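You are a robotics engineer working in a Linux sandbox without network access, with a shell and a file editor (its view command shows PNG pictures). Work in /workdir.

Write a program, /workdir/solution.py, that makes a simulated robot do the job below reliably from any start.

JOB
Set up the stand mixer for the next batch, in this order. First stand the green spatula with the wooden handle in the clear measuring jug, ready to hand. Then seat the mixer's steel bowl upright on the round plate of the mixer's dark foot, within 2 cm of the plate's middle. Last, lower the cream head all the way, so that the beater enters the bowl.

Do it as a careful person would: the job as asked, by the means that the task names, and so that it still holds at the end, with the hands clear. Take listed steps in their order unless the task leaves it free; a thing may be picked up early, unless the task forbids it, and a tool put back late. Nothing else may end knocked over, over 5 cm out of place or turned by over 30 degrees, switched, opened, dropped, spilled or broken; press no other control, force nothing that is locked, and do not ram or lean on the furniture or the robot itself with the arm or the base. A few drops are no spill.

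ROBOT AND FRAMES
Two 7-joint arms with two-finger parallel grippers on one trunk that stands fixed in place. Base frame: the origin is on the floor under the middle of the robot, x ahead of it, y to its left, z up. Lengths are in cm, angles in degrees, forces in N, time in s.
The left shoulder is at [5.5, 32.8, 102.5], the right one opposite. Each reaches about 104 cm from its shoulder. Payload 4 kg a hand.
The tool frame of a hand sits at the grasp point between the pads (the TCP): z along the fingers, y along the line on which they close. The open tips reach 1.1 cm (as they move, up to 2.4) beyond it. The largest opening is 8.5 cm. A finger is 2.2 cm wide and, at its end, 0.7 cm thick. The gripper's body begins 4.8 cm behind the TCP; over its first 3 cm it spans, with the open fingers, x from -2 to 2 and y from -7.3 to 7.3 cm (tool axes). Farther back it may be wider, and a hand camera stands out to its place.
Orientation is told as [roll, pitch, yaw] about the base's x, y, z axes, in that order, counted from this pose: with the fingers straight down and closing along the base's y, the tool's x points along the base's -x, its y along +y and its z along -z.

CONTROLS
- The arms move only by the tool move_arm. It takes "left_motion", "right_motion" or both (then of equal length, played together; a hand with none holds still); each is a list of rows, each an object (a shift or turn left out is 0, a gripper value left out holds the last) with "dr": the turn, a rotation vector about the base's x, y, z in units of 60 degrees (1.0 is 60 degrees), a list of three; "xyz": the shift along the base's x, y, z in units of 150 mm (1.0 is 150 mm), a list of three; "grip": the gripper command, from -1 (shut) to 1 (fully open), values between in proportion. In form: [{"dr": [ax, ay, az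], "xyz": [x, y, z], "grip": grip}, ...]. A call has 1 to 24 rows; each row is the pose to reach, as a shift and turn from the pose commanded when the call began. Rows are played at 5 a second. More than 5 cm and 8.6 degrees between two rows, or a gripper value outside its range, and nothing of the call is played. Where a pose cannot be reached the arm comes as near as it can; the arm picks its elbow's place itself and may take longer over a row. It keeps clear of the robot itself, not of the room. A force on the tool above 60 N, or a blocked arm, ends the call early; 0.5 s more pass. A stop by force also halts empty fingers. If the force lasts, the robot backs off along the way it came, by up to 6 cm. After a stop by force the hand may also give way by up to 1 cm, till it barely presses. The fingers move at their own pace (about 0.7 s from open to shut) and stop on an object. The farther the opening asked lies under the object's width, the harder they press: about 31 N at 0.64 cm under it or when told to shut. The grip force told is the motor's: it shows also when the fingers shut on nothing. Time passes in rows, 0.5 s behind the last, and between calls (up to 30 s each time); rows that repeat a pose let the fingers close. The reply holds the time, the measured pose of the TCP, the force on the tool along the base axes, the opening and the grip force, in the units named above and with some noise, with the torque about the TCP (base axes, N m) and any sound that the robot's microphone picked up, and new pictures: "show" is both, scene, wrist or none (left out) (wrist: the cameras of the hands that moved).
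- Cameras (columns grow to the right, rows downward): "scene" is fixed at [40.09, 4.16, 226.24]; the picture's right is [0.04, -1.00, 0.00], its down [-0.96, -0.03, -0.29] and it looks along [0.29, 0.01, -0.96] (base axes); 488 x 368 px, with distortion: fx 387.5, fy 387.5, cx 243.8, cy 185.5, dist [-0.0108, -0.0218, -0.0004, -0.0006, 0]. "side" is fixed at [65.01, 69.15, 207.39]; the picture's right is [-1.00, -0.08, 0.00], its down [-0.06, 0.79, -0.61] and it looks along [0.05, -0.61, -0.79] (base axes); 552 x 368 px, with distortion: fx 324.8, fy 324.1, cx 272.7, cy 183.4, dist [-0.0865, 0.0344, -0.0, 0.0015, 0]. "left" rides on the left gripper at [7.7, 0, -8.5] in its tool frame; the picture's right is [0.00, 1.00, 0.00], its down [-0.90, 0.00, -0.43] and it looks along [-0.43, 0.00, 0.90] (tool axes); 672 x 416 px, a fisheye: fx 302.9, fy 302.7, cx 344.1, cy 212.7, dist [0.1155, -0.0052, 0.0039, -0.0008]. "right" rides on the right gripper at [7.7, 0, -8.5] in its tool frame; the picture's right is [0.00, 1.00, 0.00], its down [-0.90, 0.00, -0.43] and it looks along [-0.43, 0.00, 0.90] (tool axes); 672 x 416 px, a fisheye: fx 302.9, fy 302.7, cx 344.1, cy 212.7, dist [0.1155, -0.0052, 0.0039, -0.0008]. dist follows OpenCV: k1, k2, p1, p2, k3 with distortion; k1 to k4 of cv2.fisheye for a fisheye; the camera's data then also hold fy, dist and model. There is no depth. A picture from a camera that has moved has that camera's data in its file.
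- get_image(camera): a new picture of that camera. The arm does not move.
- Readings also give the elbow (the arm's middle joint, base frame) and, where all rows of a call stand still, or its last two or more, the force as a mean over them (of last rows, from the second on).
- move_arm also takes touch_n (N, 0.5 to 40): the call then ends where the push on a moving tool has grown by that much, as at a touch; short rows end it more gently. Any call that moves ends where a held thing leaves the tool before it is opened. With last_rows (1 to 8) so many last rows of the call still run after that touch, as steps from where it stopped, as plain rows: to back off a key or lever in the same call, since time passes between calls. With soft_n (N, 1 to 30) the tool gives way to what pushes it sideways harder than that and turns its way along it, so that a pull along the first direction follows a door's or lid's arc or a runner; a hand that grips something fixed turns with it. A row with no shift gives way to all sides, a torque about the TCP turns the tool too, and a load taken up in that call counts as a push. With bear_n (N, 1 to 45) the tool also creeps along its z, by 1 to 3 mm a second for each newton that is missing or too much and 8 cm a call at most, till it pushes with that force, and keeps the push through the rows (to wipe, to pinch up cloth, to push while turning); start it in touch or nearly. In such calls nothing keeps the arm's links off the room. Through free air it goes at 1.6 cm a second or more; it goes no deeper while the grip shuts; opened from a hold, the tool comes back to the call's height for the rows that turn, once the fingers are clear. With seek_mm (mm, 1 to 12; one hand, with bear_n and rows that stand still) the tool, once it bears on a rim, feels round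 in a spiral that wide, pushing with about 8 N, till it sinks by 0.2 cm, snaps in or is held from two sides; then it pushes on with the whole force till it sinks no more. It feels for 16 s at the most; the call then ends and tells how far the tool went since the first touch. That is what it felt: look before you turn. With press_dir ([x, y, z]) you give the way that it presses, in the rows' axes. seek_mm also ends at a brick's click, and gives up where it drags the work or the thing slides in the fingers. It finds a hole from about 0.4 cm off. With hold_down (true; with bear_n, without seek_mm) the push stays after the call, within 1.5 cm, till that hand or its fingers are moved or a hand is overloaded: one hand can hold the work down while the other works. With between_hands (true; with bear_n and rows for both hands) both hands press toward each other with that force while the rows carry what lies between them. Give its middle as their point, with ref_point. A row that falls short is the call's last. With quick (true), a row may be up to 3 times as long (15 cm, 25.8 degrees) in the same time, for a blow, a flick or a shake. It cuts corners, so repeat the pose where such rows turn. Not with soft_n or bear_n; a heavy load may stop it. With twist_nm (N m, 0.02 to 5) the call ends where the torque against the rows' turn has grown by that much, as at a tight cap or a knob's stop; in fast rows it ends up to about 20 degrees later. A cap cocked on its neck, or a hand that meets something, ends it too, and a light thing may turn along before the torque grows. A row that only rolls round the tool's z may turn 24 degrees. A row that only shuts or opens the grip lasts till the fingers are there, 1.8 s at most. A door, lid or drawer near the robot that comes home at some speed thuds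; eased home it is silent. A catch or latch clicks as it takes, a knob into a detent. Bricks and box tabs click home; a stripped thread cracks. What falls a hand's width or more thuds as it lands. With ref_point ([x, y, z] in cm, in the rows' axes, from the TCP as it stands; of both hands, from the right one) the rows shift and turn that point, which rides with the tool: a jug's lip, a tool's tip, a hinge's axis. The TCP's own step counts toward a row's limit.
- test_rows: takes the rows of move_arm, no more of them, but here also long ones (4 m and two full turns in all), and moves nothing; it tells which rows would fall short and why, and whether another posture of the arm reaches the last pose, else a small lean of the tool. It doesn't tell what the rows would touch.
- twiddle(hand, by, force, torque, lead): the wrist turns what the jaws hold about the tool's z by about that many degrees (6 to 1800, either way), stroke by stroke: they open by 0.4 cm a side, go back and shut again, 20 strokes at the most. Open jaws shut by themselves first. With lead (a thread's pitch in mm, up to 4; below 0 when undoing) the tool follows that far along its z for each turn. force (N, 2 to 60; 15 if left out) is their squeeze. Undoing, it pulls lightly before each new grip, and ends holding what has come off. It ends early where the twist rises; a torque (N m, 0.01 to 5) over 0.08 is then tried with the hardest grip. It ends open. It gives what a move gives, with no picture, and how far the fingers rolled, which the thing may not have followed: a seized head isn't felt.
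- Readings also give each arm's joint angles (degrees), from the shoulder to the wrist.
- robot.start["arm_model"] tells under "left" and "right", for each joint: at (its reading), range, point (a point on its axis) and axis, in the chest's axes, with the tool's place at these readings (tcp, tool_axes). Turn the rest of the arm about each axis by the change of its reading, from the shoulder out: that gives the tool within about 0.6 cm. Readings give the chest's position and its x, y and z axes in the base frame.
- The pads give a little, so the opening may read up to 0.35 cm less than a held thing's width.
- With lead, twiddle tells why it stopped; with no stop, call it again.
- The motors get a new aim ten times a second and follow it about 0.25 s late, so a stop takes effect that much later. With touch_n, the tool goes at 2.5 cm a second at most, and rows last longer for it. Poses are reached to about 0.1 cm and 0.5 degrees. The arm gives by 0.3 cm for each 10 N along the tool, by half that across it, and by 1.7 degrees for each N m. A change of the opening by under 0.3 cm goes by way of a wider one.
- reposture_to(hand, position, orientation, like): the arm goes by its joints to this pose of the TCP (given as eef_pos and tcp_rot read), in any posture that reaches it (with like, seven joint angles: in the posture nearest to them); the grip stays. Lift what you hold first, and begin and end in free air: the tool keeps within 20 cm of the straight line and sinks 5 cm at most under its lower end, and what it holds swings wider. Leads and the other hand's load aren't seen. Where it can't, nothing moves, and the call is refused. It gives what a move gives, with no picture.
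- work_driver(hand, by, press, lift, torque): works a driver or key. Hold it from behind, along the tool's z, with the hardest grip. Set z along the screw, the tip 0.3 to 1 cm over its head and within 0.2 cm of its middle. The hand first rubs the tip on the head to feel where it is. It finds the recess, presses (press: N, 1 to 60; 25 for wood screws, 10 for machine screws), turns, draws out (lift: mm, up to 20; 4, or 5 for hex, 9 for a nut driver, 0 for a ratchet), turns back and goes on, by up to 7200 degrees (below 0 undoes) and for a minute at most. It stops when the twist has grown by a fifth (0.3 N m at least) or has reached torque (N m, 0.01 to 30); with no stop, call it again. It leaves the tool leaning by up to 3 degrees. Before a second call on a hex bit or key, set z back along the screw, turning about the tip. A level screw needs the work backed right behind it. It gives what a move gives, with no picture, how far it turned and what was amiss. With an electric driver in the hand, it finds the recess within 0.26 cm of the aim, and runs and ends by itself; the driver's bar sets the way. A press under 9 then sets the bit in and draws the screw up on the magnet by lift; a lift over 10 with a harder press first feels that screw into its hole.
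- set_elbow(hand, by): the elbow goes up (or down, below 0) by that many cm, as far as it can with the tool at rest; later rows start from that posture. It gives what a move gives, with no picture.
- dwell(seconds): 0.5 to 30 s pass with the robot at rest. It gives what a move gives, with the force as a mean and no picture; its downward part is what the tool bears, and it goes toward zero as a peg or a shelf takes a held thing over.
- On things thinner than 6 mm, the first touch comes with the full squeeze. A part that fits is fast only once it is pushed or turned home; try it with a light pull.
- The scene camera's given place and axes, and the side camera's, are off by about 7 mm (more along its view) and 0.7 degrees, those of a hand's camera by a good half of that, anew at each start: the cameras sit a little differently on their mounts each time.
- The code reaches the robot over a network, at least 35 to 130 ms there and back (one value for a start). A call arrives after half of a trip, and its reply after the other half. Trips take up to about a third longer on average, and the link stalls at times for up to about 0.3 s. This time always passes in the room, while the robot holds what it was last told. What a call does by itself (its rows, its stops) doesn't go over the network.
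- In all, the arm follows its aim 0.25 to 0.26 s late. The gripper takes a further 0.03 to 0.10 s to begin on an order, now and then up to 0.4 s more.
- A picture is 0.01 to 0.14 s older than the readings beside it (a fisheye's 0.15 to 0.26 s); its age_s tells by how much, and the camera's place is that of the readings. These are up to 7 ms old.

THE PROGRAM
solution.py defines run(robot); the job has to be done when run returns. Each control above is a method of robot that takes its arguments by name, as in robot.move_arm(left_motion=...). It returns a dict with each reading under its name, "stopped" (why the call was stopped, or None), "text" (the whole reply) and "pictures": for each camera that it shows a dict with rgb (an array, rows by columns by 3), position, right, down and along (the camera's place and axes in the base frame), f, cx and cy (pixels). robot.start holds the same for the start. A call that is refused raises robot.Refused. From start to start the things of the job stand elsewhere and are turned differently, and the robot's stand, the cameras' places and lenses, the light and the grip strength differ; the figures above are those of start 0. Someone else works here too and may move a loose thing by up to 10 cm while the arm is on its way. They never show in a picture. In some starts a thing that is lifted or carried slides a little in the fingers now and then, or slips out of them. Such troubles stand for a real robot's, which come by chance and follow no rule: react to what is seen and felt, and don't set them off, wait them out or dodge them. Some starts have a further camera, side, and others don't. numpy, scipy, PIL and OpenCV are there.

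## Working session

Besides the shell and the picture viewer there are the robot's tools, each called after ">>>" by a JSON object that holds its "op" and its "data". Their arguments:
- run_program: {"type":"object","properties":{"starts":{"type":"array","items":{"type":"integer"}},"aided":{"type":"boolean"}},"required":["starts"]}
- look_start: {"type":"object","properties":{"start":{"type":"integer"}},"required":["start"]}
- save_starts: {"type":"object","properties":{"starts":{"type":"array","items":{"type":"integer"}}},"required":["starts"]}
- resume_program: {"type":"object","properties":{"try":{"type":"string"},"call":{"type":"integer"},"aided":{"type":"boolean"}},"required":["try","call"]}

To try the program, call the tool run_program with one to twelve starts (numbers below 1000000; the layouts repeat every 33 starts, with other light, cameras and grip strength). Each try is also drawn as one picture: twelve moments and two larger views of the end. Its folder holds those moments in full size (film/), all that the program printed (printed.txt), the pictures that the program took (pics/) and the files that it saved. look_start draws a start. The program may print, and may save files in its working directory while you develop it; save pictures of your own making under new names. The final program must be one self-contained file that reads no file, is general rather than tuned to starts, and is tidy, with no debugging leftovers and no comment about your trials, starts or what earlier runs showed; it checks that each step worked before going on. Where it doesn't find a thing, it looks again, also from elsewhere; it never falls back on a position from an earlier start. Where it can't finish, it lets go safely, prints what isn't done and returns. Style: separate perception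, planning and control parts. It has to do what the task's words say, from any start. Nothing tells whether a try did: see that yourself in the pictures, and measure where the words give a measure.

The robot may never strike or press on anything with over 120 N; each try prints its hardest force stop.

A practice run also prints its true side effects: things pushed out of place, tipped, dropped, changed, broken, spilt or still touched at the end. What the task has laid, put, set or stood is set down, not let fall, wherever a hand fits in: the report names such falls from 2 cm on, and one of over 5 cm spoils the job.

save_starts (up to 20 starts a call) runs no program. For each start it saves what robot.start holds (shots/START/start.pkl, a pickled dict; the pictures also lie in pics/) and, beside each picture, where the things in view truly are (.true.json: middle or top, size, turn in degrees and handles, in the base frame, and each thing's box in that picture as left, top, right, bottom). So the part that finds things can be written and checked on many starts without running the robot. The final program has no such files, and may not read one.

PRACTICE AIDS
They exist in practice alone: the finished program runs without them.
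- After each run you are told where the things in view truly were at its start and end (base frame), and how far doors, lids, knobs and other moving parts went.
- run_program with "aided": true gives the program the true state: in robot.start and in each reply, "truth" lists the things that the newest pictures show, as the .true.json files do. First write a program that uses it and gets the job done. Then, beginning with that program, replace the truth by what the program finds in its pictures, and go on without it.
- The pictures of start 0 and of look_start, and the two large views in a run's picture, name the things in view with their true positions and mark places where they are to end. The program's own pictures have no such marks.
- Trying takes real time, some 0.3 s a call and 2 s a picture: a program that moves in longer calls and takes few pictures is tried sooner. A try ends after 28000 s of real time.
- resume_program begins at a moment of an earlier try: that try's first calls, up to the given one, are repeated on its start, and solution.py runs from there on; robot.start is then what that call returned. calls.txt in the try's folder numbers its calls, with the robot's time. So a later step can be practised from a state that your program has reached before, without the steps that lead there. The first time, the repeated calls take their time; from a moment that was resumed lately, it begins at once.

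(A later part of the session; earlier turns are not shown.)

```bash
cd /workdir; cat src/32_view.py
```

```text
# ======================================================================================
# Perception: pictures
# ======================================================================================

def sample(image, pixels):
    """The image's values at a two-dimensional array of pixel places."""
    pixels = pixels.astype(np.float32)
    return cv2.remap(image, pixels[..., 0], pixels[..., 1], cv2.INTER_LINEAR, borderMode=cv2.BORDER_REPLICATE)


class View:
    """One picture, with its camera's data and a mask of the pixels that the robot doesn't hide."""

    def __init__(self, camera, picture, arm_balls, opening=None):
        self.camera, self.picture = camera, picture
        self.nominal = frame(np.array(picture["position"]), np.array(picture["along"]), np.array(picture["right"]))
        rgb = np.asarray(picture["rgb"], np.float32)
        red, green, blue = np.moveaxis(np.log(cv2.GaussianBlur(rgb, (0, 0), 0.9) + 12), -1, 0)
        over_red, over_blue = green - red, green - blue
        over_red, over_blue = over_red - np.median(over_red), over_blue - np.median(over_blue)
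        self.light = np.log(cv2.GaussianBlur(rgb.mean(-1), (0, 0), 0.6) + 12)
        self.green = np.clip(np.minimum(over_red, over_blue), 0, 0.35)
        self.brown = np.clip(np.minimum(-1.5 * over_red, over_blue), 0, 0.4)
        self.yellow = np.clip(over_blue - over_red / 2, -0.2, 0.3)
        self.gaudy = (np.maximum(np.abs(over_red), np.abs(over_blue)) > 0.35).astype(np.float32)
        self.free = self.unhidden(arm_balls, opening)

    def project(self, local):
        """Pixels for points in the camera's frame."""
        data = self.picture
        k, (x, y, z) = data["dist"], np.moveaxis(local, -1, 0)
        if data["model"] == "fisheye":
            r = np.hypot(x, y) + 1e-9
            t = np.minimum(np.arctan2(r, z), 1.5)
            scale = t * np.polyval([k[3], k[2], k[1], k[0], 1], t * t) / r
            x, y = x * scale, y * scale
        else:
            x, y = x / np.maximum(z, 1), y / np.maximum(z, 1)
            r2 = np.minimum(x * x + y * y, 1.6)
            scale = np.polyval([k[4], k[1], k[0], 1], r2)
            x, y = (x * scale + 2 * k[2] * x * y + k[3] * (r2 + 2 * x * x),
                    y * scale + 2 * k[3] * x * y + k[2] * (r2 + 2 * y * y))
        return np.stack([data["f"] * x + data["cx"], data["fy"] * y + data["cy"]], -1)

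    def unhidden(self, arm_balls, opening):
        hidden = np.zeros(self.light.shape, np.uint8)
        pieces = [carry(inv(self.nominal), rounded([ball[:3]], ball[3])) for ball in arm_balls]
        pieces = [piece for piece in pieces if piece[:, 2].min() > 1]
        if opening is not None:
            to_camera = inv(shift(LENS) @ about(EY, -LENS_TILT) @ about(EZ, np.pi / 2))
            pieces += [carry(to_camera, np.vstack([piece, (piece + np.roll(piece, 2, 0)) / 2]))
                       for piece in finger_pieces(opening)]
        for piece in pieces:
            cv2.fillConvexPoly(hidden, cv2.convexHull(self.project(piece).clip(-3000, 3000).astype(np.int32)), 1)
        hidden = cv2.dilate(hidden, np.ones((3, 3) if opening is None else (17, 17), np.uint8))
        if opening is not None:
            column, row = np.meshgrid(*map(np.arange, hidden.shape[::-1]))
            hidden[np.hypot(column - self.picture["cx"], row - self.picture["cy"]) > 1.2 * self.picture["f"]] = 1
        return np.pad(1.0 - hidden[2:-2, 2:-2], 2).astype(np.float32)

    @cached_property
    def dark(self):
        """From -1 to 1: how much each pixel looks like the mixer's dark parts."""
        return np.clip((np.median(self.light[self.free > 0]) - 0.42 - self.light) / 0.2, -1, 1)

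    def strength(self, look, pixels):
        """How much each step along each row of pixels, from inside to outside, looks like that edge."""
        def rise(image):
            profile = sample(image, pixels)
            return np.roll(profile, -1, 1) - np.roll(profile, 1, 1)

        def crest():
            profile = sample(self.light, pixels)
            return 2 * profile - np.roll(profile, -2, 1) - np.roll(profile, 2, 1)
        contrast = {
            "dark": lambda: rise(self.light) / 0.15,
            "bright": lambda: -rise(self.light) / 0.15,
            "step": lambda: np.abs(rise(self.light)) / 0.08,
            "cream": lambda: np.hypot(rise(self.light), 3 * rise(self.yellow)) / 0.12,
            "green": lambda: -rise(self.green) / 0.08,
            "brown": lambda: -rise(self.brown) / 0.08,
            "line": lambda: np.hypot(rise(self.light), crest()) / 0.1,
            "thread": lambda: np.abs(crest()) / 0.08,
            "faint": lambda: np.hypot(rise(self.light), 0.7 * crest()) / 0.04,
        }[look]()
        return np.maximum(contrast, 0)


@dataclass
class Edges:
    """Points of a thing's outline in one view, and the edges found across the outline there."""
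    camera: str
    slopes: np.ndarray      # pixels that a point goes outward, by the thing's pose and the camera's
    offsets: np.ndarray     # pixels from each point to its edge
    weights: np.ndarray
    scale: np.ndarray       # pixels in a centimetre
    support: np.ndarray     # how much more of an edge there is at each point than beside it
    part: np.ndarray
    points: np.ndarray


def outline(view, eye, pose, model, blockers):
    """The thing's visible outline: points and directions in its own frame, and their pieces' numbers."""
    local_eye, found = carry(inv(pose), origin(eye)), []
    spacing = max(0.4, 3 * norm(local_eye) / view.picture["f"])
    for number, piece in enumerate(model):
        curve = piece.curve(local_eye)
        if len(curve) < 2:
            continue
        run = np.r_[0, np.cumsum(norm(np.diff(curve, axis=0)))]
        at = np.arange(spacing / 2, run[-1], spacing)
        index = np.searchsorted(run, at) - 1
        along = unit(curve[index + 1] - curve[index])
        points = curve[index] + along * (at - run[index])[:, None]
        seen = np.ones(len(points), bool)
        if piece.window:
            seen = piece.window.lets_see(local_eye, points)
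        others = [] if piece.window else [(pose, other) for other in model if other is not piece]
        for place, other in others + blockers:
            if not other.clear:
                seen &= ~other.blocks(carry(inv(place), origin(eye)), carry(inv(place) @ pose, points))
        found.append(np.c_[points, along, np.full(len(points), number)][seen])
    found = np.vstack(found + [np.empty((0, 7))])
    return found[:, :3], found[:, 3:6], found[:, 6].astype(int)


def find_edges(view, eye, pose, model, blockers, reach):
    """Look for the thing's edges within about `reach` cm of where this pose puts them."""
    points, along, part = outline(view, eye, pose, model, blockers)
    relative = inv(eye) @ pose
    local = carry(relative, points)
    pixels = view.project(local)
    seen = (sample(view.free, pixels[None])[0] > 0.5) & (local[:, 2] > 2) if len(points) else np.zeros(0, bool)
    if seen.sum() < 6:
        return None
    points, along, part, local, pixels = (values[seen] for values in (points, along, part, local, pixels))
    jacobian = np.stack([view.project(local + 0.01 * axis) - pixels for axis in np.eye(3)], -1) / 0.01
    tangent = unit((jacobian @ (along @ relative[:3, :3].T)[..., None])[..., 0])
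    normal = tangent[:, ::-1] * [-1, 1]
    outward = (normal[:, None] @ jacobian)[:, 0]
    own = outward @ relative[:3, :3]
    slopes = np.c_[own, np.cross(points, own), -outward, -np.cross(local, outward)]

    scale = view.picture["f"] / norm(local)
    width = np.maximum(reach * scale, 1.5)
    steps = np.arange(-int(2 * width.max()) - 9, int(2 * width.max()) + 10)
    rows = pixels[:, None] + steps[:, None] * normal[:, None]
    strength = np.zeros(rows.shape[:2])
    for number in np.unique(part):
        here = part == number
        strength[here] = np.mean([view.strength(model[number].look, rows[here] + aside * tangent[here, None])
                                  for aside in (-1, 0, 1)], 0)
    strength[:, :2] = strength[:, -2:] = 0
    strength *= sample(view.free, rows)
    before, after = np.roll(strength, 1, 1), np.roll(strength, -1, 1)
    peaks = np.where((strength >= before) & (strength > after), strength ** 2 / (1 + strength ** 2), 0)
    best = (peaks * np.exp(-0.5 * (steps / width[:, None]) ** 2)).argmax(1)
    at = np.arange(len(best)), best
    offsets = steps[best] + 0.5 * (after - before)[at] / (2 * strength - before - after + 1e-6)[at]

    near = np.maximum(1.3, 0.15 * scale)[:, None]
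    on, *beside = ((peaks * np.exp(-0.5 * ((steps - centre * near) / near) ** 2)).max(1) for centre in (0, -4, 4))
    return Edges(view.camera, slopes, offsets.clip(steps[0], steps[-1]), peaks[at], scale,
                 on - np.mean(beside, 0), part, points)


# ======================================================================================
# Perception: what is believed
# ======================================================================================

CAMERAS = ("scene", "side") + HANDS
SLOTS = {name: slice(6 * i, 6 * i + 6) for i, name in enumerate(CAMERAS + tuple(MODELS))}
LOOSE = np.array([4, 4, 0.1, 0.2 * DEG, 0.2 * DEG, 15 * DEG])
NUDGED = np.array([0.15, 0.15, 0, 0, 0, 0.2 * DEG])
DRIFT = np.array([0.03] * 3 + [0.03 * DEG] * 3)


@dataclass
class Belief:
    """The poses of the things and the errors of the cameras' mounts, with their joint covariance."""
    poses: dict
    covariance: np.ndarray
    head_angle: float = HEAD_RAISED

    @classmethod
    def initial(cls):
        fixed, riding = [0.6, 0.6, 1.4] + [0.6 * DEG] * 3, [0.35, 0.35, 0.8] + [0.4 * DEG] * 3
        spreads = np.concatenate([fixed, fixed, riding, riding] + [LOOSE] * len(MODELS))
        return cls({camera: np.eye(4) for camera in CAMERAS}, np.diag(spreads ** 2))

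    def eye(self, view):
        return view.nominal @ self.poses[view.camera]

    def model(self, name):
        return mixer_model(self.head_angle) if name == "mixer" else MODELS.get(name, [])

    def placing(self, name, pose, spread=LOOSE, pivot=None):
        """The belief with this thing put anew, loose by `spread` in its own frame or the pivot's."""
        lever = np.eye(4) if pivot is None else inv(pose) @ pivot
        turn = lever[:3, :3]
        mapping = np.block([[turn, np.cross(origin(lever), turn.T).T], [np.zeros((3, 3)), turn]])
        covariance, slot = self.covariance.copy(), SLOTS[name]
        covariance[slot], covariance[:, slot] = 0, 0
        covariance[slot, slot] = mapping @ np.diag(np.square(spread)) @ mapping.T
        return replace(self, poses={**self.poses, name: pose}, covariance=covariance)

    def loosened(self, name):
        """The belief with a little more play for this thing and the cameras, so that it never sets hard."""
        play = np.zeros(len(self.covariance))
        play[:6 * len(CAMERAS)], play[SLOTS[name]] = np.tile(DRIFT, len(CAMERAS)), NUDGED
        return replace(self, covariance=self.covariance + np.diag(play ** 2))

    def without(self, name):
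        return replace(self, poses={key: pose for key, pose in self.poses.items() if key != name})

    def blockers(self, name):
        return [(pose, piece) for other, pose in self.poses.items() if other != name
                for piece in self.model(other) if not piece.clear]

    def sees(self, name, view, points):
        """The pixels of these points of the named thing, and whether each is in plain view."""
        eye = self.eye(view)
        local = (points - origin(eye)) @ eye[:3, :3]
        pixels = view.project(local)
        seen = (sample(view.free, pixels) > 0.5) & (local[..., 2] > 2)
        for pose, piece in self.blockers(name):
            seen[seen] = ~piece.blocks(carry(inv(pose), origin(eye)), carry(inv(pose), points[seen]))
        return pixels, seen

    def edges(self, name, views, reach):
        found = [find_edges(view, self.eye(view), self.poses[name], self.model(name), self.blockers(name), reach)
                 for view in views]
        return [edges for edges in found if edges]

    def support(self, name, views, first_piece=0):
        """From about 0 to 1: how well the views' edges bear out the thing's outline. Near views count most."""
        total, weights = 0, 1
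        for edges in self.edges(name, views, 0.2):
            counted = edges.support[edges.part >= first_piece]
            weight = np.median(edges.scale).clip(1, 8) / max(len(counted), 60)
            total, weights = total + weight * counted.sum(), weights + weight * len(counted)
        return total / weights

    def fitted(self, name, views, reaches=(1.6, 1.0, 0.6, 0.3, 0.2)):
        """The belief after drawing the thing's outline onto the edges of the views."""
        prior, state, now = inv(self.covariance), np.zeros(len(self.covariance)), self
        for reach in reaches:
            rows, offsets, weights, scales = [np.empty((0, len(state)))], [[]], [[]], [[]]
            for edges in now.edges(name, views, reach):
                row = np.zeros((len(edges.slopes), len(state)))
                row[:, SLOTS[name]], row[:, SLOTS[edges.camera]] = edges.slopes[:, :6], edges.slopes[:, 6:]
                error = np.hypot(0.6, (0.05 + 0.25 * reach) * edges.scale)
                rows.append(row)
                offsets.append(edges.offsets)
                weights.append(edges.weights * min(1, 40 / len(row)) / error ** 2)
                scales.append(np.maximum(0.5 * reach * edges.scale, 1))
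            rows, offsets, weights, scales = map(np.concatenate, (rows, offsets, weights, scales))
            step = np.zeros_like(state)
            for widening in (3, 1.5, 1):
                robust = weights / (1 + ((offsets - rows @ step) / (scales * widening)) ** 2)
                information = prior + rows.T @ (rows * robust[:, None])
                step = np.linalg.solve(information, rows.T @ (robust * offsets) - prior @ state)
            state = state + step
            now = Belief({key: pose @ shift(state[SLOTS[key]][:3]) @ spin(state[SLOTS[key]][3:])
                          for key, pose in self.poses.items()}, inv(information), self.head_angle)
        return now
```

```bash
cd /workdir; cat src/34_search.py src/36_eyes.py
```

```text
# ======================================================================================
# Perception: searching
# ======================================================================================

@dataclass
class Patch:
    """A rectangle of places on the worktop, on which pictures are laid out flat."""
    low: np.ndarray
    high: np.ndarray
    step: float
    border: float       # the maps reach this much farther than the places

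    def places(self, height=0.0, padded=False):
        pad = self.pad if padded else 0
        x, y = (low + self.step * np.arange(-pad, int((high - low) / self.step) + pad)
                for low, high in zip(self.low[:2], self.high[:2]))
        return vec(x[:, None], y, WORKTOP + height)

    @property
    def pad(self):
        return int(self.border / self.step) + 1

    def flatten(self, belief, name, view, image, height):
        """The image as it lies at this height, and where that level is in plain view."""
        eye, places = belief.eye(view), self.places(height, padded=True)
        stride = max(1, int(1.3 / self.step))
        seen = np.kron(belief.sees(name, view, places[::stride, ::stride])[1], np.ones((stride, stride), np.float32))
        return sample(image, view.project((places - origin(eye)) @ eye[:3, :3])), seen[:len(places), :places.shape[1]]

    def blend(self, belief, name, views, colour, height, unseen):
        """The mean of the views' colour maps at this height, with a value for what none of them sees."""
        flats = [self.flatten(belief, name, view, colour(view), height) for view in views]
        count = sum(seen for _, seen in flats)
        return np.where(count, sum(flat * seen for flat, seen in flats) / np.maximum(count, 1), unseen)

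    def offset(self, padded, point):
        """For each place, the map's value at that offset from it."""
        i, j = self.pad + np.round(point[:2] / self.step).astype(int)
        return padded[i:len(padded) + i - 2 * self.pad, j:padded.shape[1] + j - 2 * self.pad]

    def peaks(self, score, count, radius=3.0):
        """Indices of the best scores above zero, no two of them within `radius`."""
        score, reach, found = score.copy(), int(radius / self.step), []
        while len(found) < count and score.max() > 0:
            i, j = np.unravel_index(score.argmax(), score.shape)
            score[max(i - reach, 0):i + reach + 1, max(j - reach, 0):j + reach + 1] = 0
            found.append((i, j))
        return found


def frame_points(low, high, height, spacing=4.0):
    """Points along the sides of a level rectangle."""
    corners = np.array([low, (high[0], low[1]), high, (low[0], high[1]), low], float)
    points = np.vstack([np.linspace(a, b, max(int(norm(b - a) / spacing), 1), endpoint=False)
                        for a, b in zip(corners, corners[1:])])
    return vec(*points.T, height)


def greenness(view):
    return np.clip(view.green / 0.1 - 1, -1, 1)


def brownness(view):
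    return np.clip(view.brown / 0.12 - 1, -1, 1)


def darkness(view):
    return view.dark


# Points of a thing, the colour that they should have (or lack, with a weight below 0), and a weight.
PATTERNS = {
    "mixer": [(frame_points((-8.5, -10), (21, 10), 3), darkness, 1.0),
              (frame_points((-13.5, -15), (27, 15), 1), darkness, -1.0),
              (frame_points((-2, -2), (2, 2), 3), darkness, -0.15),
              (frame_points((15, -2), (19, 2), 14), darkness, 0.2),
              (frame_points((15, -3), (21, 3), 33), darkness, -0.3),
              (frame_points((7, -3), (13, 3), 43), darkness, -0.3)],
    "bag": [(frame_points((-5.5, -11.5), (5.5, 11.5), height), brownness, 0.5) for height in (2, 28)]
           + [(frame_points((-10, -16), (10, 16), height), brownness, -0.15) for height in (2, 28)],
}


def pattern_votes(belief, name, views, low, high, count):
    """Poses at which the views show the thing's pattern of colours, the best first, with their scores."""
    patch = Patch(low, high, 1.25, 32)
    maps = {level: patch.blend(belief, name, views, *level, -0.2)
            for level in {(colour, points[0, 2]) for points, colour, _ in PATTERNS[name]}}
    yaws = np.arange(0, 360, 6) * DEG
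    scores = np.array([sum(weight / len(points) * sum(patch.offset(maps[colour, points[0, 2]], point)
                                                      for point in carry(about(EZ, yaw), points))
                           for points, colour, weight in PATTERNS[name]) for yaw in yaws])
    scores /= sum(abs(weight) for _, _, weight in PATTERNS[name])
    places, score = patch.places(), scores.max(0)
    score[norm(places[..., :2]) < 38] = 0
    return [(shift(places[at]) @ about(EZ, yaws[scores[(slice(None), *at)].argmax()]), score[at])
            for at in patch.peaks(score, count)]


BLADE_MIDDLE = EX * 9
SPATULA_PATTERN = [(frame_points((6, -1.5), (12, 1.5), 0, 2), greenness, 1.0),
                   (frame_points((1, -4.5), (15.5, 4.5), 0, 5), greenness, -0.5),
                   (vec(np.arange(-12, 2.5, 2), 0, 0), brownness, 0.8),
                   (frame_points((-15.5, -2.8), (1, 2.8), 0, 5), brownness, -0.3)]


def spatula_match(belief, views, poses):
    """From -1 to 1 for each pose: how well the views show the spatula's colours there."""
    total = 0
    for points, colour, weight in SPATULA_PATTERN:
        sights = [belief.sees("spatula", view, carry(poses, points)) for view in views]
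        shown = sum(sample(colour(view), pixels) * seen for view, (pixels, seen) in zip(views, sights))
        total = total + weight * (shown / (sum(seen for _, seen in sights) + 0.3)).mean(1)
    return total / sum(abs(weight) for _, _, weight in SPATULA_PATTERN)


def spatula_votes(belief, name, views, low, high, count):
    """Poses of the spatula, lying or leaning, with its blade at the greenest spots; the best first."""
    patch, heights = Patch(low, high, 1.3, 0), [SPATULA_MID] + ([2.5, 4.5, 7, 10] if len(views) > 1 else [])
    green = []
    for height in heights:
        flats = [patch.flatten(belief, name, view, greenness(view), height) for view in views]
        mean = sum((flat + 0.7) * seen for flat, seen in flats) / (sum(seen for _, seen in flats) + 1)
        green.append(ndimage.uniform_filter(mean, 3))
    green, votes = np.array(green), []
    for at in patch.peaks(green.max(0), count + 2, 5):
        place = patch.places(heights[green[(slice(None), *at)].argmax()], padded=True)[at]
        x, y, yaw = grid(*[np.arange(-2, 2.1, 1)] * 2, np.arange(0, 360, 6) * DEG)
        flat = standing(place[0] + x, place[1] + y, yaw, SPATULA_MID) @ shift(-BLADE_MIDDLE)
        yaw, dip, move = grid(np.arange(0, 360, 8) * DEG, np.radians([-10, 0, 10, 22, 35, 48, 60, 70]), np.arange(7))
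        moves = np.r_[np.zeros((1, 3)), np.eye(3), -np.eye(3)] * 1.3
        free = shift(place + moves[move]) @ about(EZ, yaw) @ about(EY, dip) @ shift(-BLADE_MIDDLE)
        free = free[carry(free, np.outer([-1, 1], SPATULA_TIP))[..., 2].min(1) > WORKTOP - 1]
        for poses, handicap in ((flat, 0), (free, 0.05))[:len(heights)]:
            match = spatula_match(belief, views, poses) - handicap
            votes.append((poses[match.argmax()], match.max()))
    if "jug" in belief.poses:
        poses = spatula_stances(origin(belief.poses["jug"]))
        match = spatula_match(belief, views, poses)
        votes.append((poses[match.argmax()], match.max()))
    return sorted(votes, key=lambda vote: -vote[1])[:count]


def spatula_stances(jug):
    """The ways in which the spatula can stand in the jug: its tip on the floor, its handle against the rim."""
    side, aside, back, twist = grid(np.arange(0, 360, 10) * DEG, [-2, 0, 2], [0, 1.5, 3], np.radians([0, 60, 120]))
    tip = jug + EZ * JUG_FLOOR - heading(side) * back[:, None] + heading(side + np.pi / 2) * aside[:, None]
    rim = jug + EZ * JUG_HEIGHT + heading(side) * (JUG_RADIUS - 0.7)
    return frame(tip, tip - rim, heading(side + twist)) @ about(EY, -np.pi / 2) @ shift(-SPATULA_TIP)


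TAKEN = [("bowl", EX * 0, 13), ("mixer", EX * 0, 14), ("mixer", EX * 14, 14), ("bag", -EY * 7, 10), ("bag", EY * 7, 10)]


def ring_map(patch, belief, name, view, ring):
    """For each place, how clearly the view shows this ring of a thing that stands there."""
    blur = 0.4 * patch.step * view.picture["f"] / norm(origin(view.nominal) - (patch.low + patch.high) / 2)
    flat, seen = patch.flatten(belief, name, view, cv2.GaussianBlur(view.light, (0, 0), max(blur, 0.1)), ring.height)
    dx, dy, dxx, dxy, dyy = (ndimage.gaussian_filter(flat, 1.0, order)
                             for order in ((1, 0), (0, 1), (2, 0), (1, 1), (0, 2)))
    slope = 0 if ring.look == "thread" else 0.7
    energy = slope * (dx * dx + dy * dy) + dxx * dxx + dyy * dyy
    floor = 0.5 * cv2.GaussianBlur(energy, (0, 0), 1.5 / patch.step) + 0.006 ** 2
    crossing = []
    for c, s, _ in heading(np.arange(12) * 15 * DEG):
        power = slope * (c * dx + s * dy) ** 2 + (c * c * dxx + 2 * c * s * dxy + s * s * dyy) ** 2
        crossing.append(power / (power + floor) * seen)
    total = 0
    for step in range(48):
        sector = (step + 1) // 2
        point = heading(step * 7.5 * DEG) * ring.radius
        total = total + patch.offset(crossing[sector % 12], point) - patch.offset(crossing[(sector + 6) % 12], point)
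    return total / 48


def ring_votes(belief, name, views, low, high, count, height=0.0):
    """Poses at which the views show the rings of the bowl or the jug, the best first, with their scores."""
    patch = Patch(low, high, 0.3 if name == "jug" else 0.5, 11)
    rings = [replace(piece, height=piece.height + height) for piece in MODELS[name] if isinstance(piece, Ring)]
    places, score = patch.places(height), 0
    for view in views:
        first, second = (ring_map(patch, belief, name, view, ring) for ring in rings)
        here = ndimage.maximum_filter(first + 0.7 * ndimage.maximum_filter(second, 3), 3)
        score = score + np.maximum(here, 0) ** 2
    score = np.sqrt(score) * (norm(places[..., :2]) > 38)
    if name == "jug":
        # The worktop shows through the clear jug, so nothing gaudy can be where it stands.
        gaudy = patch.blend(belief, name, views, lambda view: view.gaudy, 1.5, 0)
        score *= np.clip(1.2 - 3 * patch.offset(ndimage.uniform_filter(gaudy, int(10 / patch.step)), EX * 0), 0.2, 1)
    for other, middle, radius in TAKEN * (not height):
        if other != name and other in belief.poses:
            score[apart(places, carry(belief.poses[other], middle)) < radius] = 0
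    return [(shift(places[at]), score[at]) for at in patch.peaks(score, count)]


TURNS = np.arange(-180, 180, 2) * DEG
BOWL_HANDLE = ndimage.zoom(vec([10.8, 11.8, 12.7, 13.2, 13.3, 13.3, 13.1, 12.4, 11.4, 10.4], 0,
                               [12.9, 12.9, 12.4, 11.4, 10.3, 9.2, 8.0, 7.1, 6.9, 6.9]), (2.4, 1), order=1)


def bar_evidence(belief, view, curve):
    """For each further turn of the bowl, how clearly the view shows a thin bar along this curve on it."""
    bowl, local = belief.poses["bowl"], carry(about(EZ, TURNS), curve)
    eye = carry(inv(bowl), origin(belief.eye(view)))
    scale = view.picture["f"] / norm(eye - EZ * 10)
    pixels, seen = belief.sees("bowl", view, carry(bowl, local))
    seen[seen] = ~MODELS["bowl"][-1].blocks(eye, local[seen] - 0.8 * heading(bearing(local[seen])))
    along = np.gradient(pixels, axis=1)
    across = unit(along)[..., ::-1] * [-1, 1]
    slopes = np.stack([ndimage.gaussian_filter(view.light, 0.7, order) for order in ((0, 1), (1, 0))], -1)
    texture = cv2.GaussianBlur((slopes ** 2).sum(-1), (0, 0), max(3, 1.5 * scale)) + 0.004 ** 2

    def edge(aside):
        at = pixels + across * np.copysign(max(1, abs(aside) * scale), aside)
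        over, beside = ((sample(slopes, at) * way).sum(-1) ** 2 for way in (across, unit(along)))
        return (over - beside) / (over + beside + sample(texture, at))
    sides = np.mean([np.maximum(edge(0.3 * side), edge(0.5 * side)) for side in (-1, 1)], 0)
    return ((sides - 0.1) * seen * norm(along)).sum(1) / np.sqrt(scale) / 10


def handle_votes(belief, views):
    """For each further turn of the bowl, the views' votes for its handle: a bar that doesn't run on outward."""
    beyond = BOWL_HANDLE[:12] + EX * 4
    return sum(ndimage.maximum_filter1d(bar_evidence(belief, view, BOWL_HANDLE)
                                        - bar_evidence(belief, view, beyond).clip(0), 3, mode="wrap") for view in views)


def front_edge(belief, views):
    """The worktop's front edge: the clearest long line that has the things behind it."""
    things = np.array([origin(belief.poses[name]) for name in ("mixer", "bowl", "jug") if name in belief.poses])
    middle = things[0]
    patch = Patch(middle - 90, middle + 90, 0.6, 0)
    flats = [patch.flatten(belief, "", view, view.light, 0) for view in views]
    slopes = [(*(ndimage.gaussian_filter(flat, 1.2, order) for order in ((1, 0), (0, 1))), seen)
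              for flat, seen in flats]
    corner, best = patch.places(padded=True)[0, 0], (-np.inf, None)
    for yaw in bearing(middle) + np.arange(-60, 61, 1.5) * DEG:
        across, along = heading(yaw), heading(yaw + np.pi / 2)
        depths = np.arange(36, max((things @ across).min() - 4, 37), 0.6)
        line = depths[:, None, None] * across + (middle @ along + np.arange(-55, 56, 2))[:, None] * along
        cells = (line - corner)[..., 1::-1] / patch.step
        score = 0
        for dx, dy, seen in slopes:
            step, cross = (sample((dx * v[0] + dy * v[1]).astype(np.float32), cells) for v in (across, along))
            clear = (np.tanh(np.abs(step) / 0.03) - np.tanh(np.abs(cross) / 0.03)) * sample(seen, cells)
            score = score + ndimage.maximum_filter1d(clear.mean(1), 3)
        if score.max() > best[0]:
            best = score.max(), standing(*(across * depths[score.argmax()])[:2], yaw)
    return best[1]


# ======================================================================================
# Perception: keeping track of the things
# ======================================================================================

SEARCHES = {"mixer": (pattern_votes, 5), "bag": (pattern_votes, 10), "spatula": (spatula_votes, 3),
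            "bowl": (ring_votes, 3), "jug": (ring_votes, 3)}       # who names candidates, and how many
LEAST_VOTE = {"mixer": 0.1, "bag": 0.3, "spatula": 0.4, "bowl": 0.3, "jug": 0.42}
LEAST_SUPPORT = {"mixer": 0.3, "bag": 0.2, "spatula": 0.22, "bowl": 0.22, "jug": 0.14}
TILTED = np.array([2, 2, 2, 10 * DEG, 10 * DEG, 10 * DEG])
GRIP_PLAY = {"spatula": [1.5, 0.1, 0.5, 1.5 * DEG, 8 * DEG, 1.5 * DEG],       # in the tool frame
             "bowl": [0.7, 0.3, 0.7, 5 * DEG, 5 * DEG, 5 * DEG]}
SLIPS = {"spatula": [(EX * slide, EY * turn) for slide in (0, -2, 2) for turn in (0, -10, 10)],
         "bowl": [(EX * 0, turn) for turn in itertools.product((0, -8, 8), repeat=3)]}
WITHIN_REACH = vec(-20, -125, WORKTOP), vec(115, 125, WORKTOP)


def around(place, reach=20):
    return place - vec(reach, reach, 0), place + vec(reach, reach, 0)


class Eyes:
    """Turns views into knowledge of the scene."""

    def __init__(self):
        self.belief, self.edge = Belief.initial(), None

    def scene(self):
        things = {name: self.belief.poses.get(name) for name in MODELS}
        return Scene(head_angle=self.belief.head_angle, edge=self.edge, **things)

    @staticmethod
    def focus(views):
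        """A first guess at the middle of the workplace: where the scene camera is aimed."""
        eye = next(view.nominal for view in views if view.camera == "scene")
        return origin(eye) + eye[:3, 2] * (WORKTOP + 10 - eye[2, 3]) / eye[2, 2]

    def put(self, name, pose, spread=TILTED / 2):
        self.belief = self.belief.placing(name, pose, spread)

    def votes(self, name, views, low, high):
        belief, (voter, count) = self.belief, SEARCHES[name]
        votes = voter(belief, name, views, low, high, count)
        if name == "bowl" and "mixer" in belief.poses:
            votes += voter(belief, name, views, *around(origin(belief.poses["mixer"]), 12), 1, PLATE_TOP)
        if name == "bowl" and name in belief.poses:
            votes = [(pose @ about(EZ, yaw_of(belief.poses[name])), vote) for pose, vote in votes]
        return votes

    def search(self, name, views, region, least_vote):
        """The belief with the thing where the views bear it out best in the region, and its support."""
        best = 0, 0, self.belief
        for pose, vote in self.votes(name, views, *region):
            if vote > least_vote:
                level = abs(pose[2, 2]) > 0.9999 and pose[2, 3] < WORKTOP + 1
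                fit = self.belief.placing(name, pose, LOOSE if level else TILTED).fitted(name, views)
                support = fit.support(name, views)
                best = max(best, (vote * support, support, fit), key=lambda entry: entry[0])
        return best[2], best[1]

    def follow(self, name, views, region):
        """Like `search`, but a known thing is only refined, unless it shows clearly better elsewhere."""
        fit, support = self.search(name, views, region, LEAST_VOTE[name])
        if name in self.belief.poses:
            kept = self.belief.loosened(name).fitted(name, views)
            kept_support = kept.support(name, views)
            if kept_support > 0.8 * support:
                return kept, kept_support
        return fit, support

    def accept(self, name, fit, support):
        """Take on the fit if the views bear it out well enough; returns whether they do."""
        if support > LEAST_SUPPORT[name]:
            self.belief = fit
        return support > LEAST_SUPPORT[name]

    def find(self, name, views):
        found = self.accept(name, *self.follow(name, views, WITHIN_REACH))
        if found and name == "spatula":
            self.settle_spatula(views)
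        return found

    def settle_spatula(self, views):
        """Pictures tell heights poorly, so a spatula that seems to lie nearly flat is taken to do so."""
        spatula = self.belief.poses["spatula"]
        if carry(spatula, np.outer([-1, 1], SPATULA_TIP))[:, 2].max() < WORKTOP + SPATULA_MID + 1.3:
            flat = standing(*origin(spatula)[:2], yaw_of(spatula), SPATULA_MID)
            self.belief = self.belief.placing("spatula", flat).fitted("spatula", views)

    def track(self, name, views):
        return self.accept(name, *self.follow(name, views, around(origin(self.belief.poses[name]))))

    def stays(self, name, views):
        """Whether views that are too poor to refine the thing's pose show it where it was."""
        place = origin(self.belief.poses[name])
        fit, support = self.follow(name, views, around(place))
        return support > 0.6 * LEAST_SUPPORT[name] and apart(origin(fit.poses[name]), place) < 2

    def spot_jug(self, views, place):
        """Find the jug in close views of this place, which leave little doubt."""
        return self.accept("jug", *self.search("jug", views, around(place), 1.5 * LEAST_VOTE["jug"]))

    def map_room(self, views):
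        """Find the worktop's front edge and the tall paper bag, which the arms have to mind.

        Till it is seen, the bowl's handle is taken to be on the side that is hidden from the robot."""
        self.edge = front_edge(self.belief, views)
        self.find("bag", views)
        bowl = self.belief.poses["bowl"]
        self.put("bowl", bowl @ about(EZ, yaw_of(self.edge) - yaw_of(bowl)), LOOSE)

    def jug_places(self, views):
        """Places on the worktop where the jug seems to stand, the likeliest first."""
        found = []
        for pose, vote in ring_votes(self.belief, "jug", views, *WITHIN_REACH, 14):
            if carry(inv(self.edge), origin(pose))[0] > 2:
                fit = self.belief.placing("jug", pose).fitted("jug", views)
                found.append((vote * fit.support("jug", views), origin(fit.poses["jug"])))
        return [place for _, place in sorted(found, key=lambda entry: -entry[0])[:4]]

    def see_bowl_handle(self, views):
        """Turn the bowl to where its handle shows; in doubt it stays as it was."""
        turn = TURNS[(handle_votes(self.belief, views) - 0.5 * np.abs(np.sin(TURNS / 2))).argmax()]
        self.put("bowl", self.belief.poses["bowl"] @ about(EZ, turn), LOOSE)
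        self.belief = self.belief.fitted("bowl", views)

    def in_hand(self, name, pose, tool, views):
        """The pose of a held thing, which may have slid or sagged from the given one; None if it doesn't show."""
        best = 0, None
        for move, turn in SLIPS[name]:
            guess = tool @ shift(move) @ spin(np.radians(turn)) @ inv(tool) @ pose
            fit = self.belief.placing(name, guess, GRIP_PLAY[name], tool).fitted(name, views)
            support = fit.support(name, views)
            if support > 1.1 * best[0]:
                best = support, fit
        return self.belief.poses[name] if self.accept(name, best[1], best[0]) else None

    def see_head(self, views):
        """Find the angle at which the views bear out the head's outline best."""
        def support(angle):
            return replace(self.belief, head_angle=angle).support("mixer", views, FIRST_HEAD_PIECE)
        rough = max(np.arange(0, 51, 2.5) * DEG, key=support)
        angle = max(np.clip(rough + np.arange(-2, 2.1, 0.5) * DEG, 0, HEAD_RAISED), key=support)
        self.belief = replace(self.belief, head_angle=angle)
```

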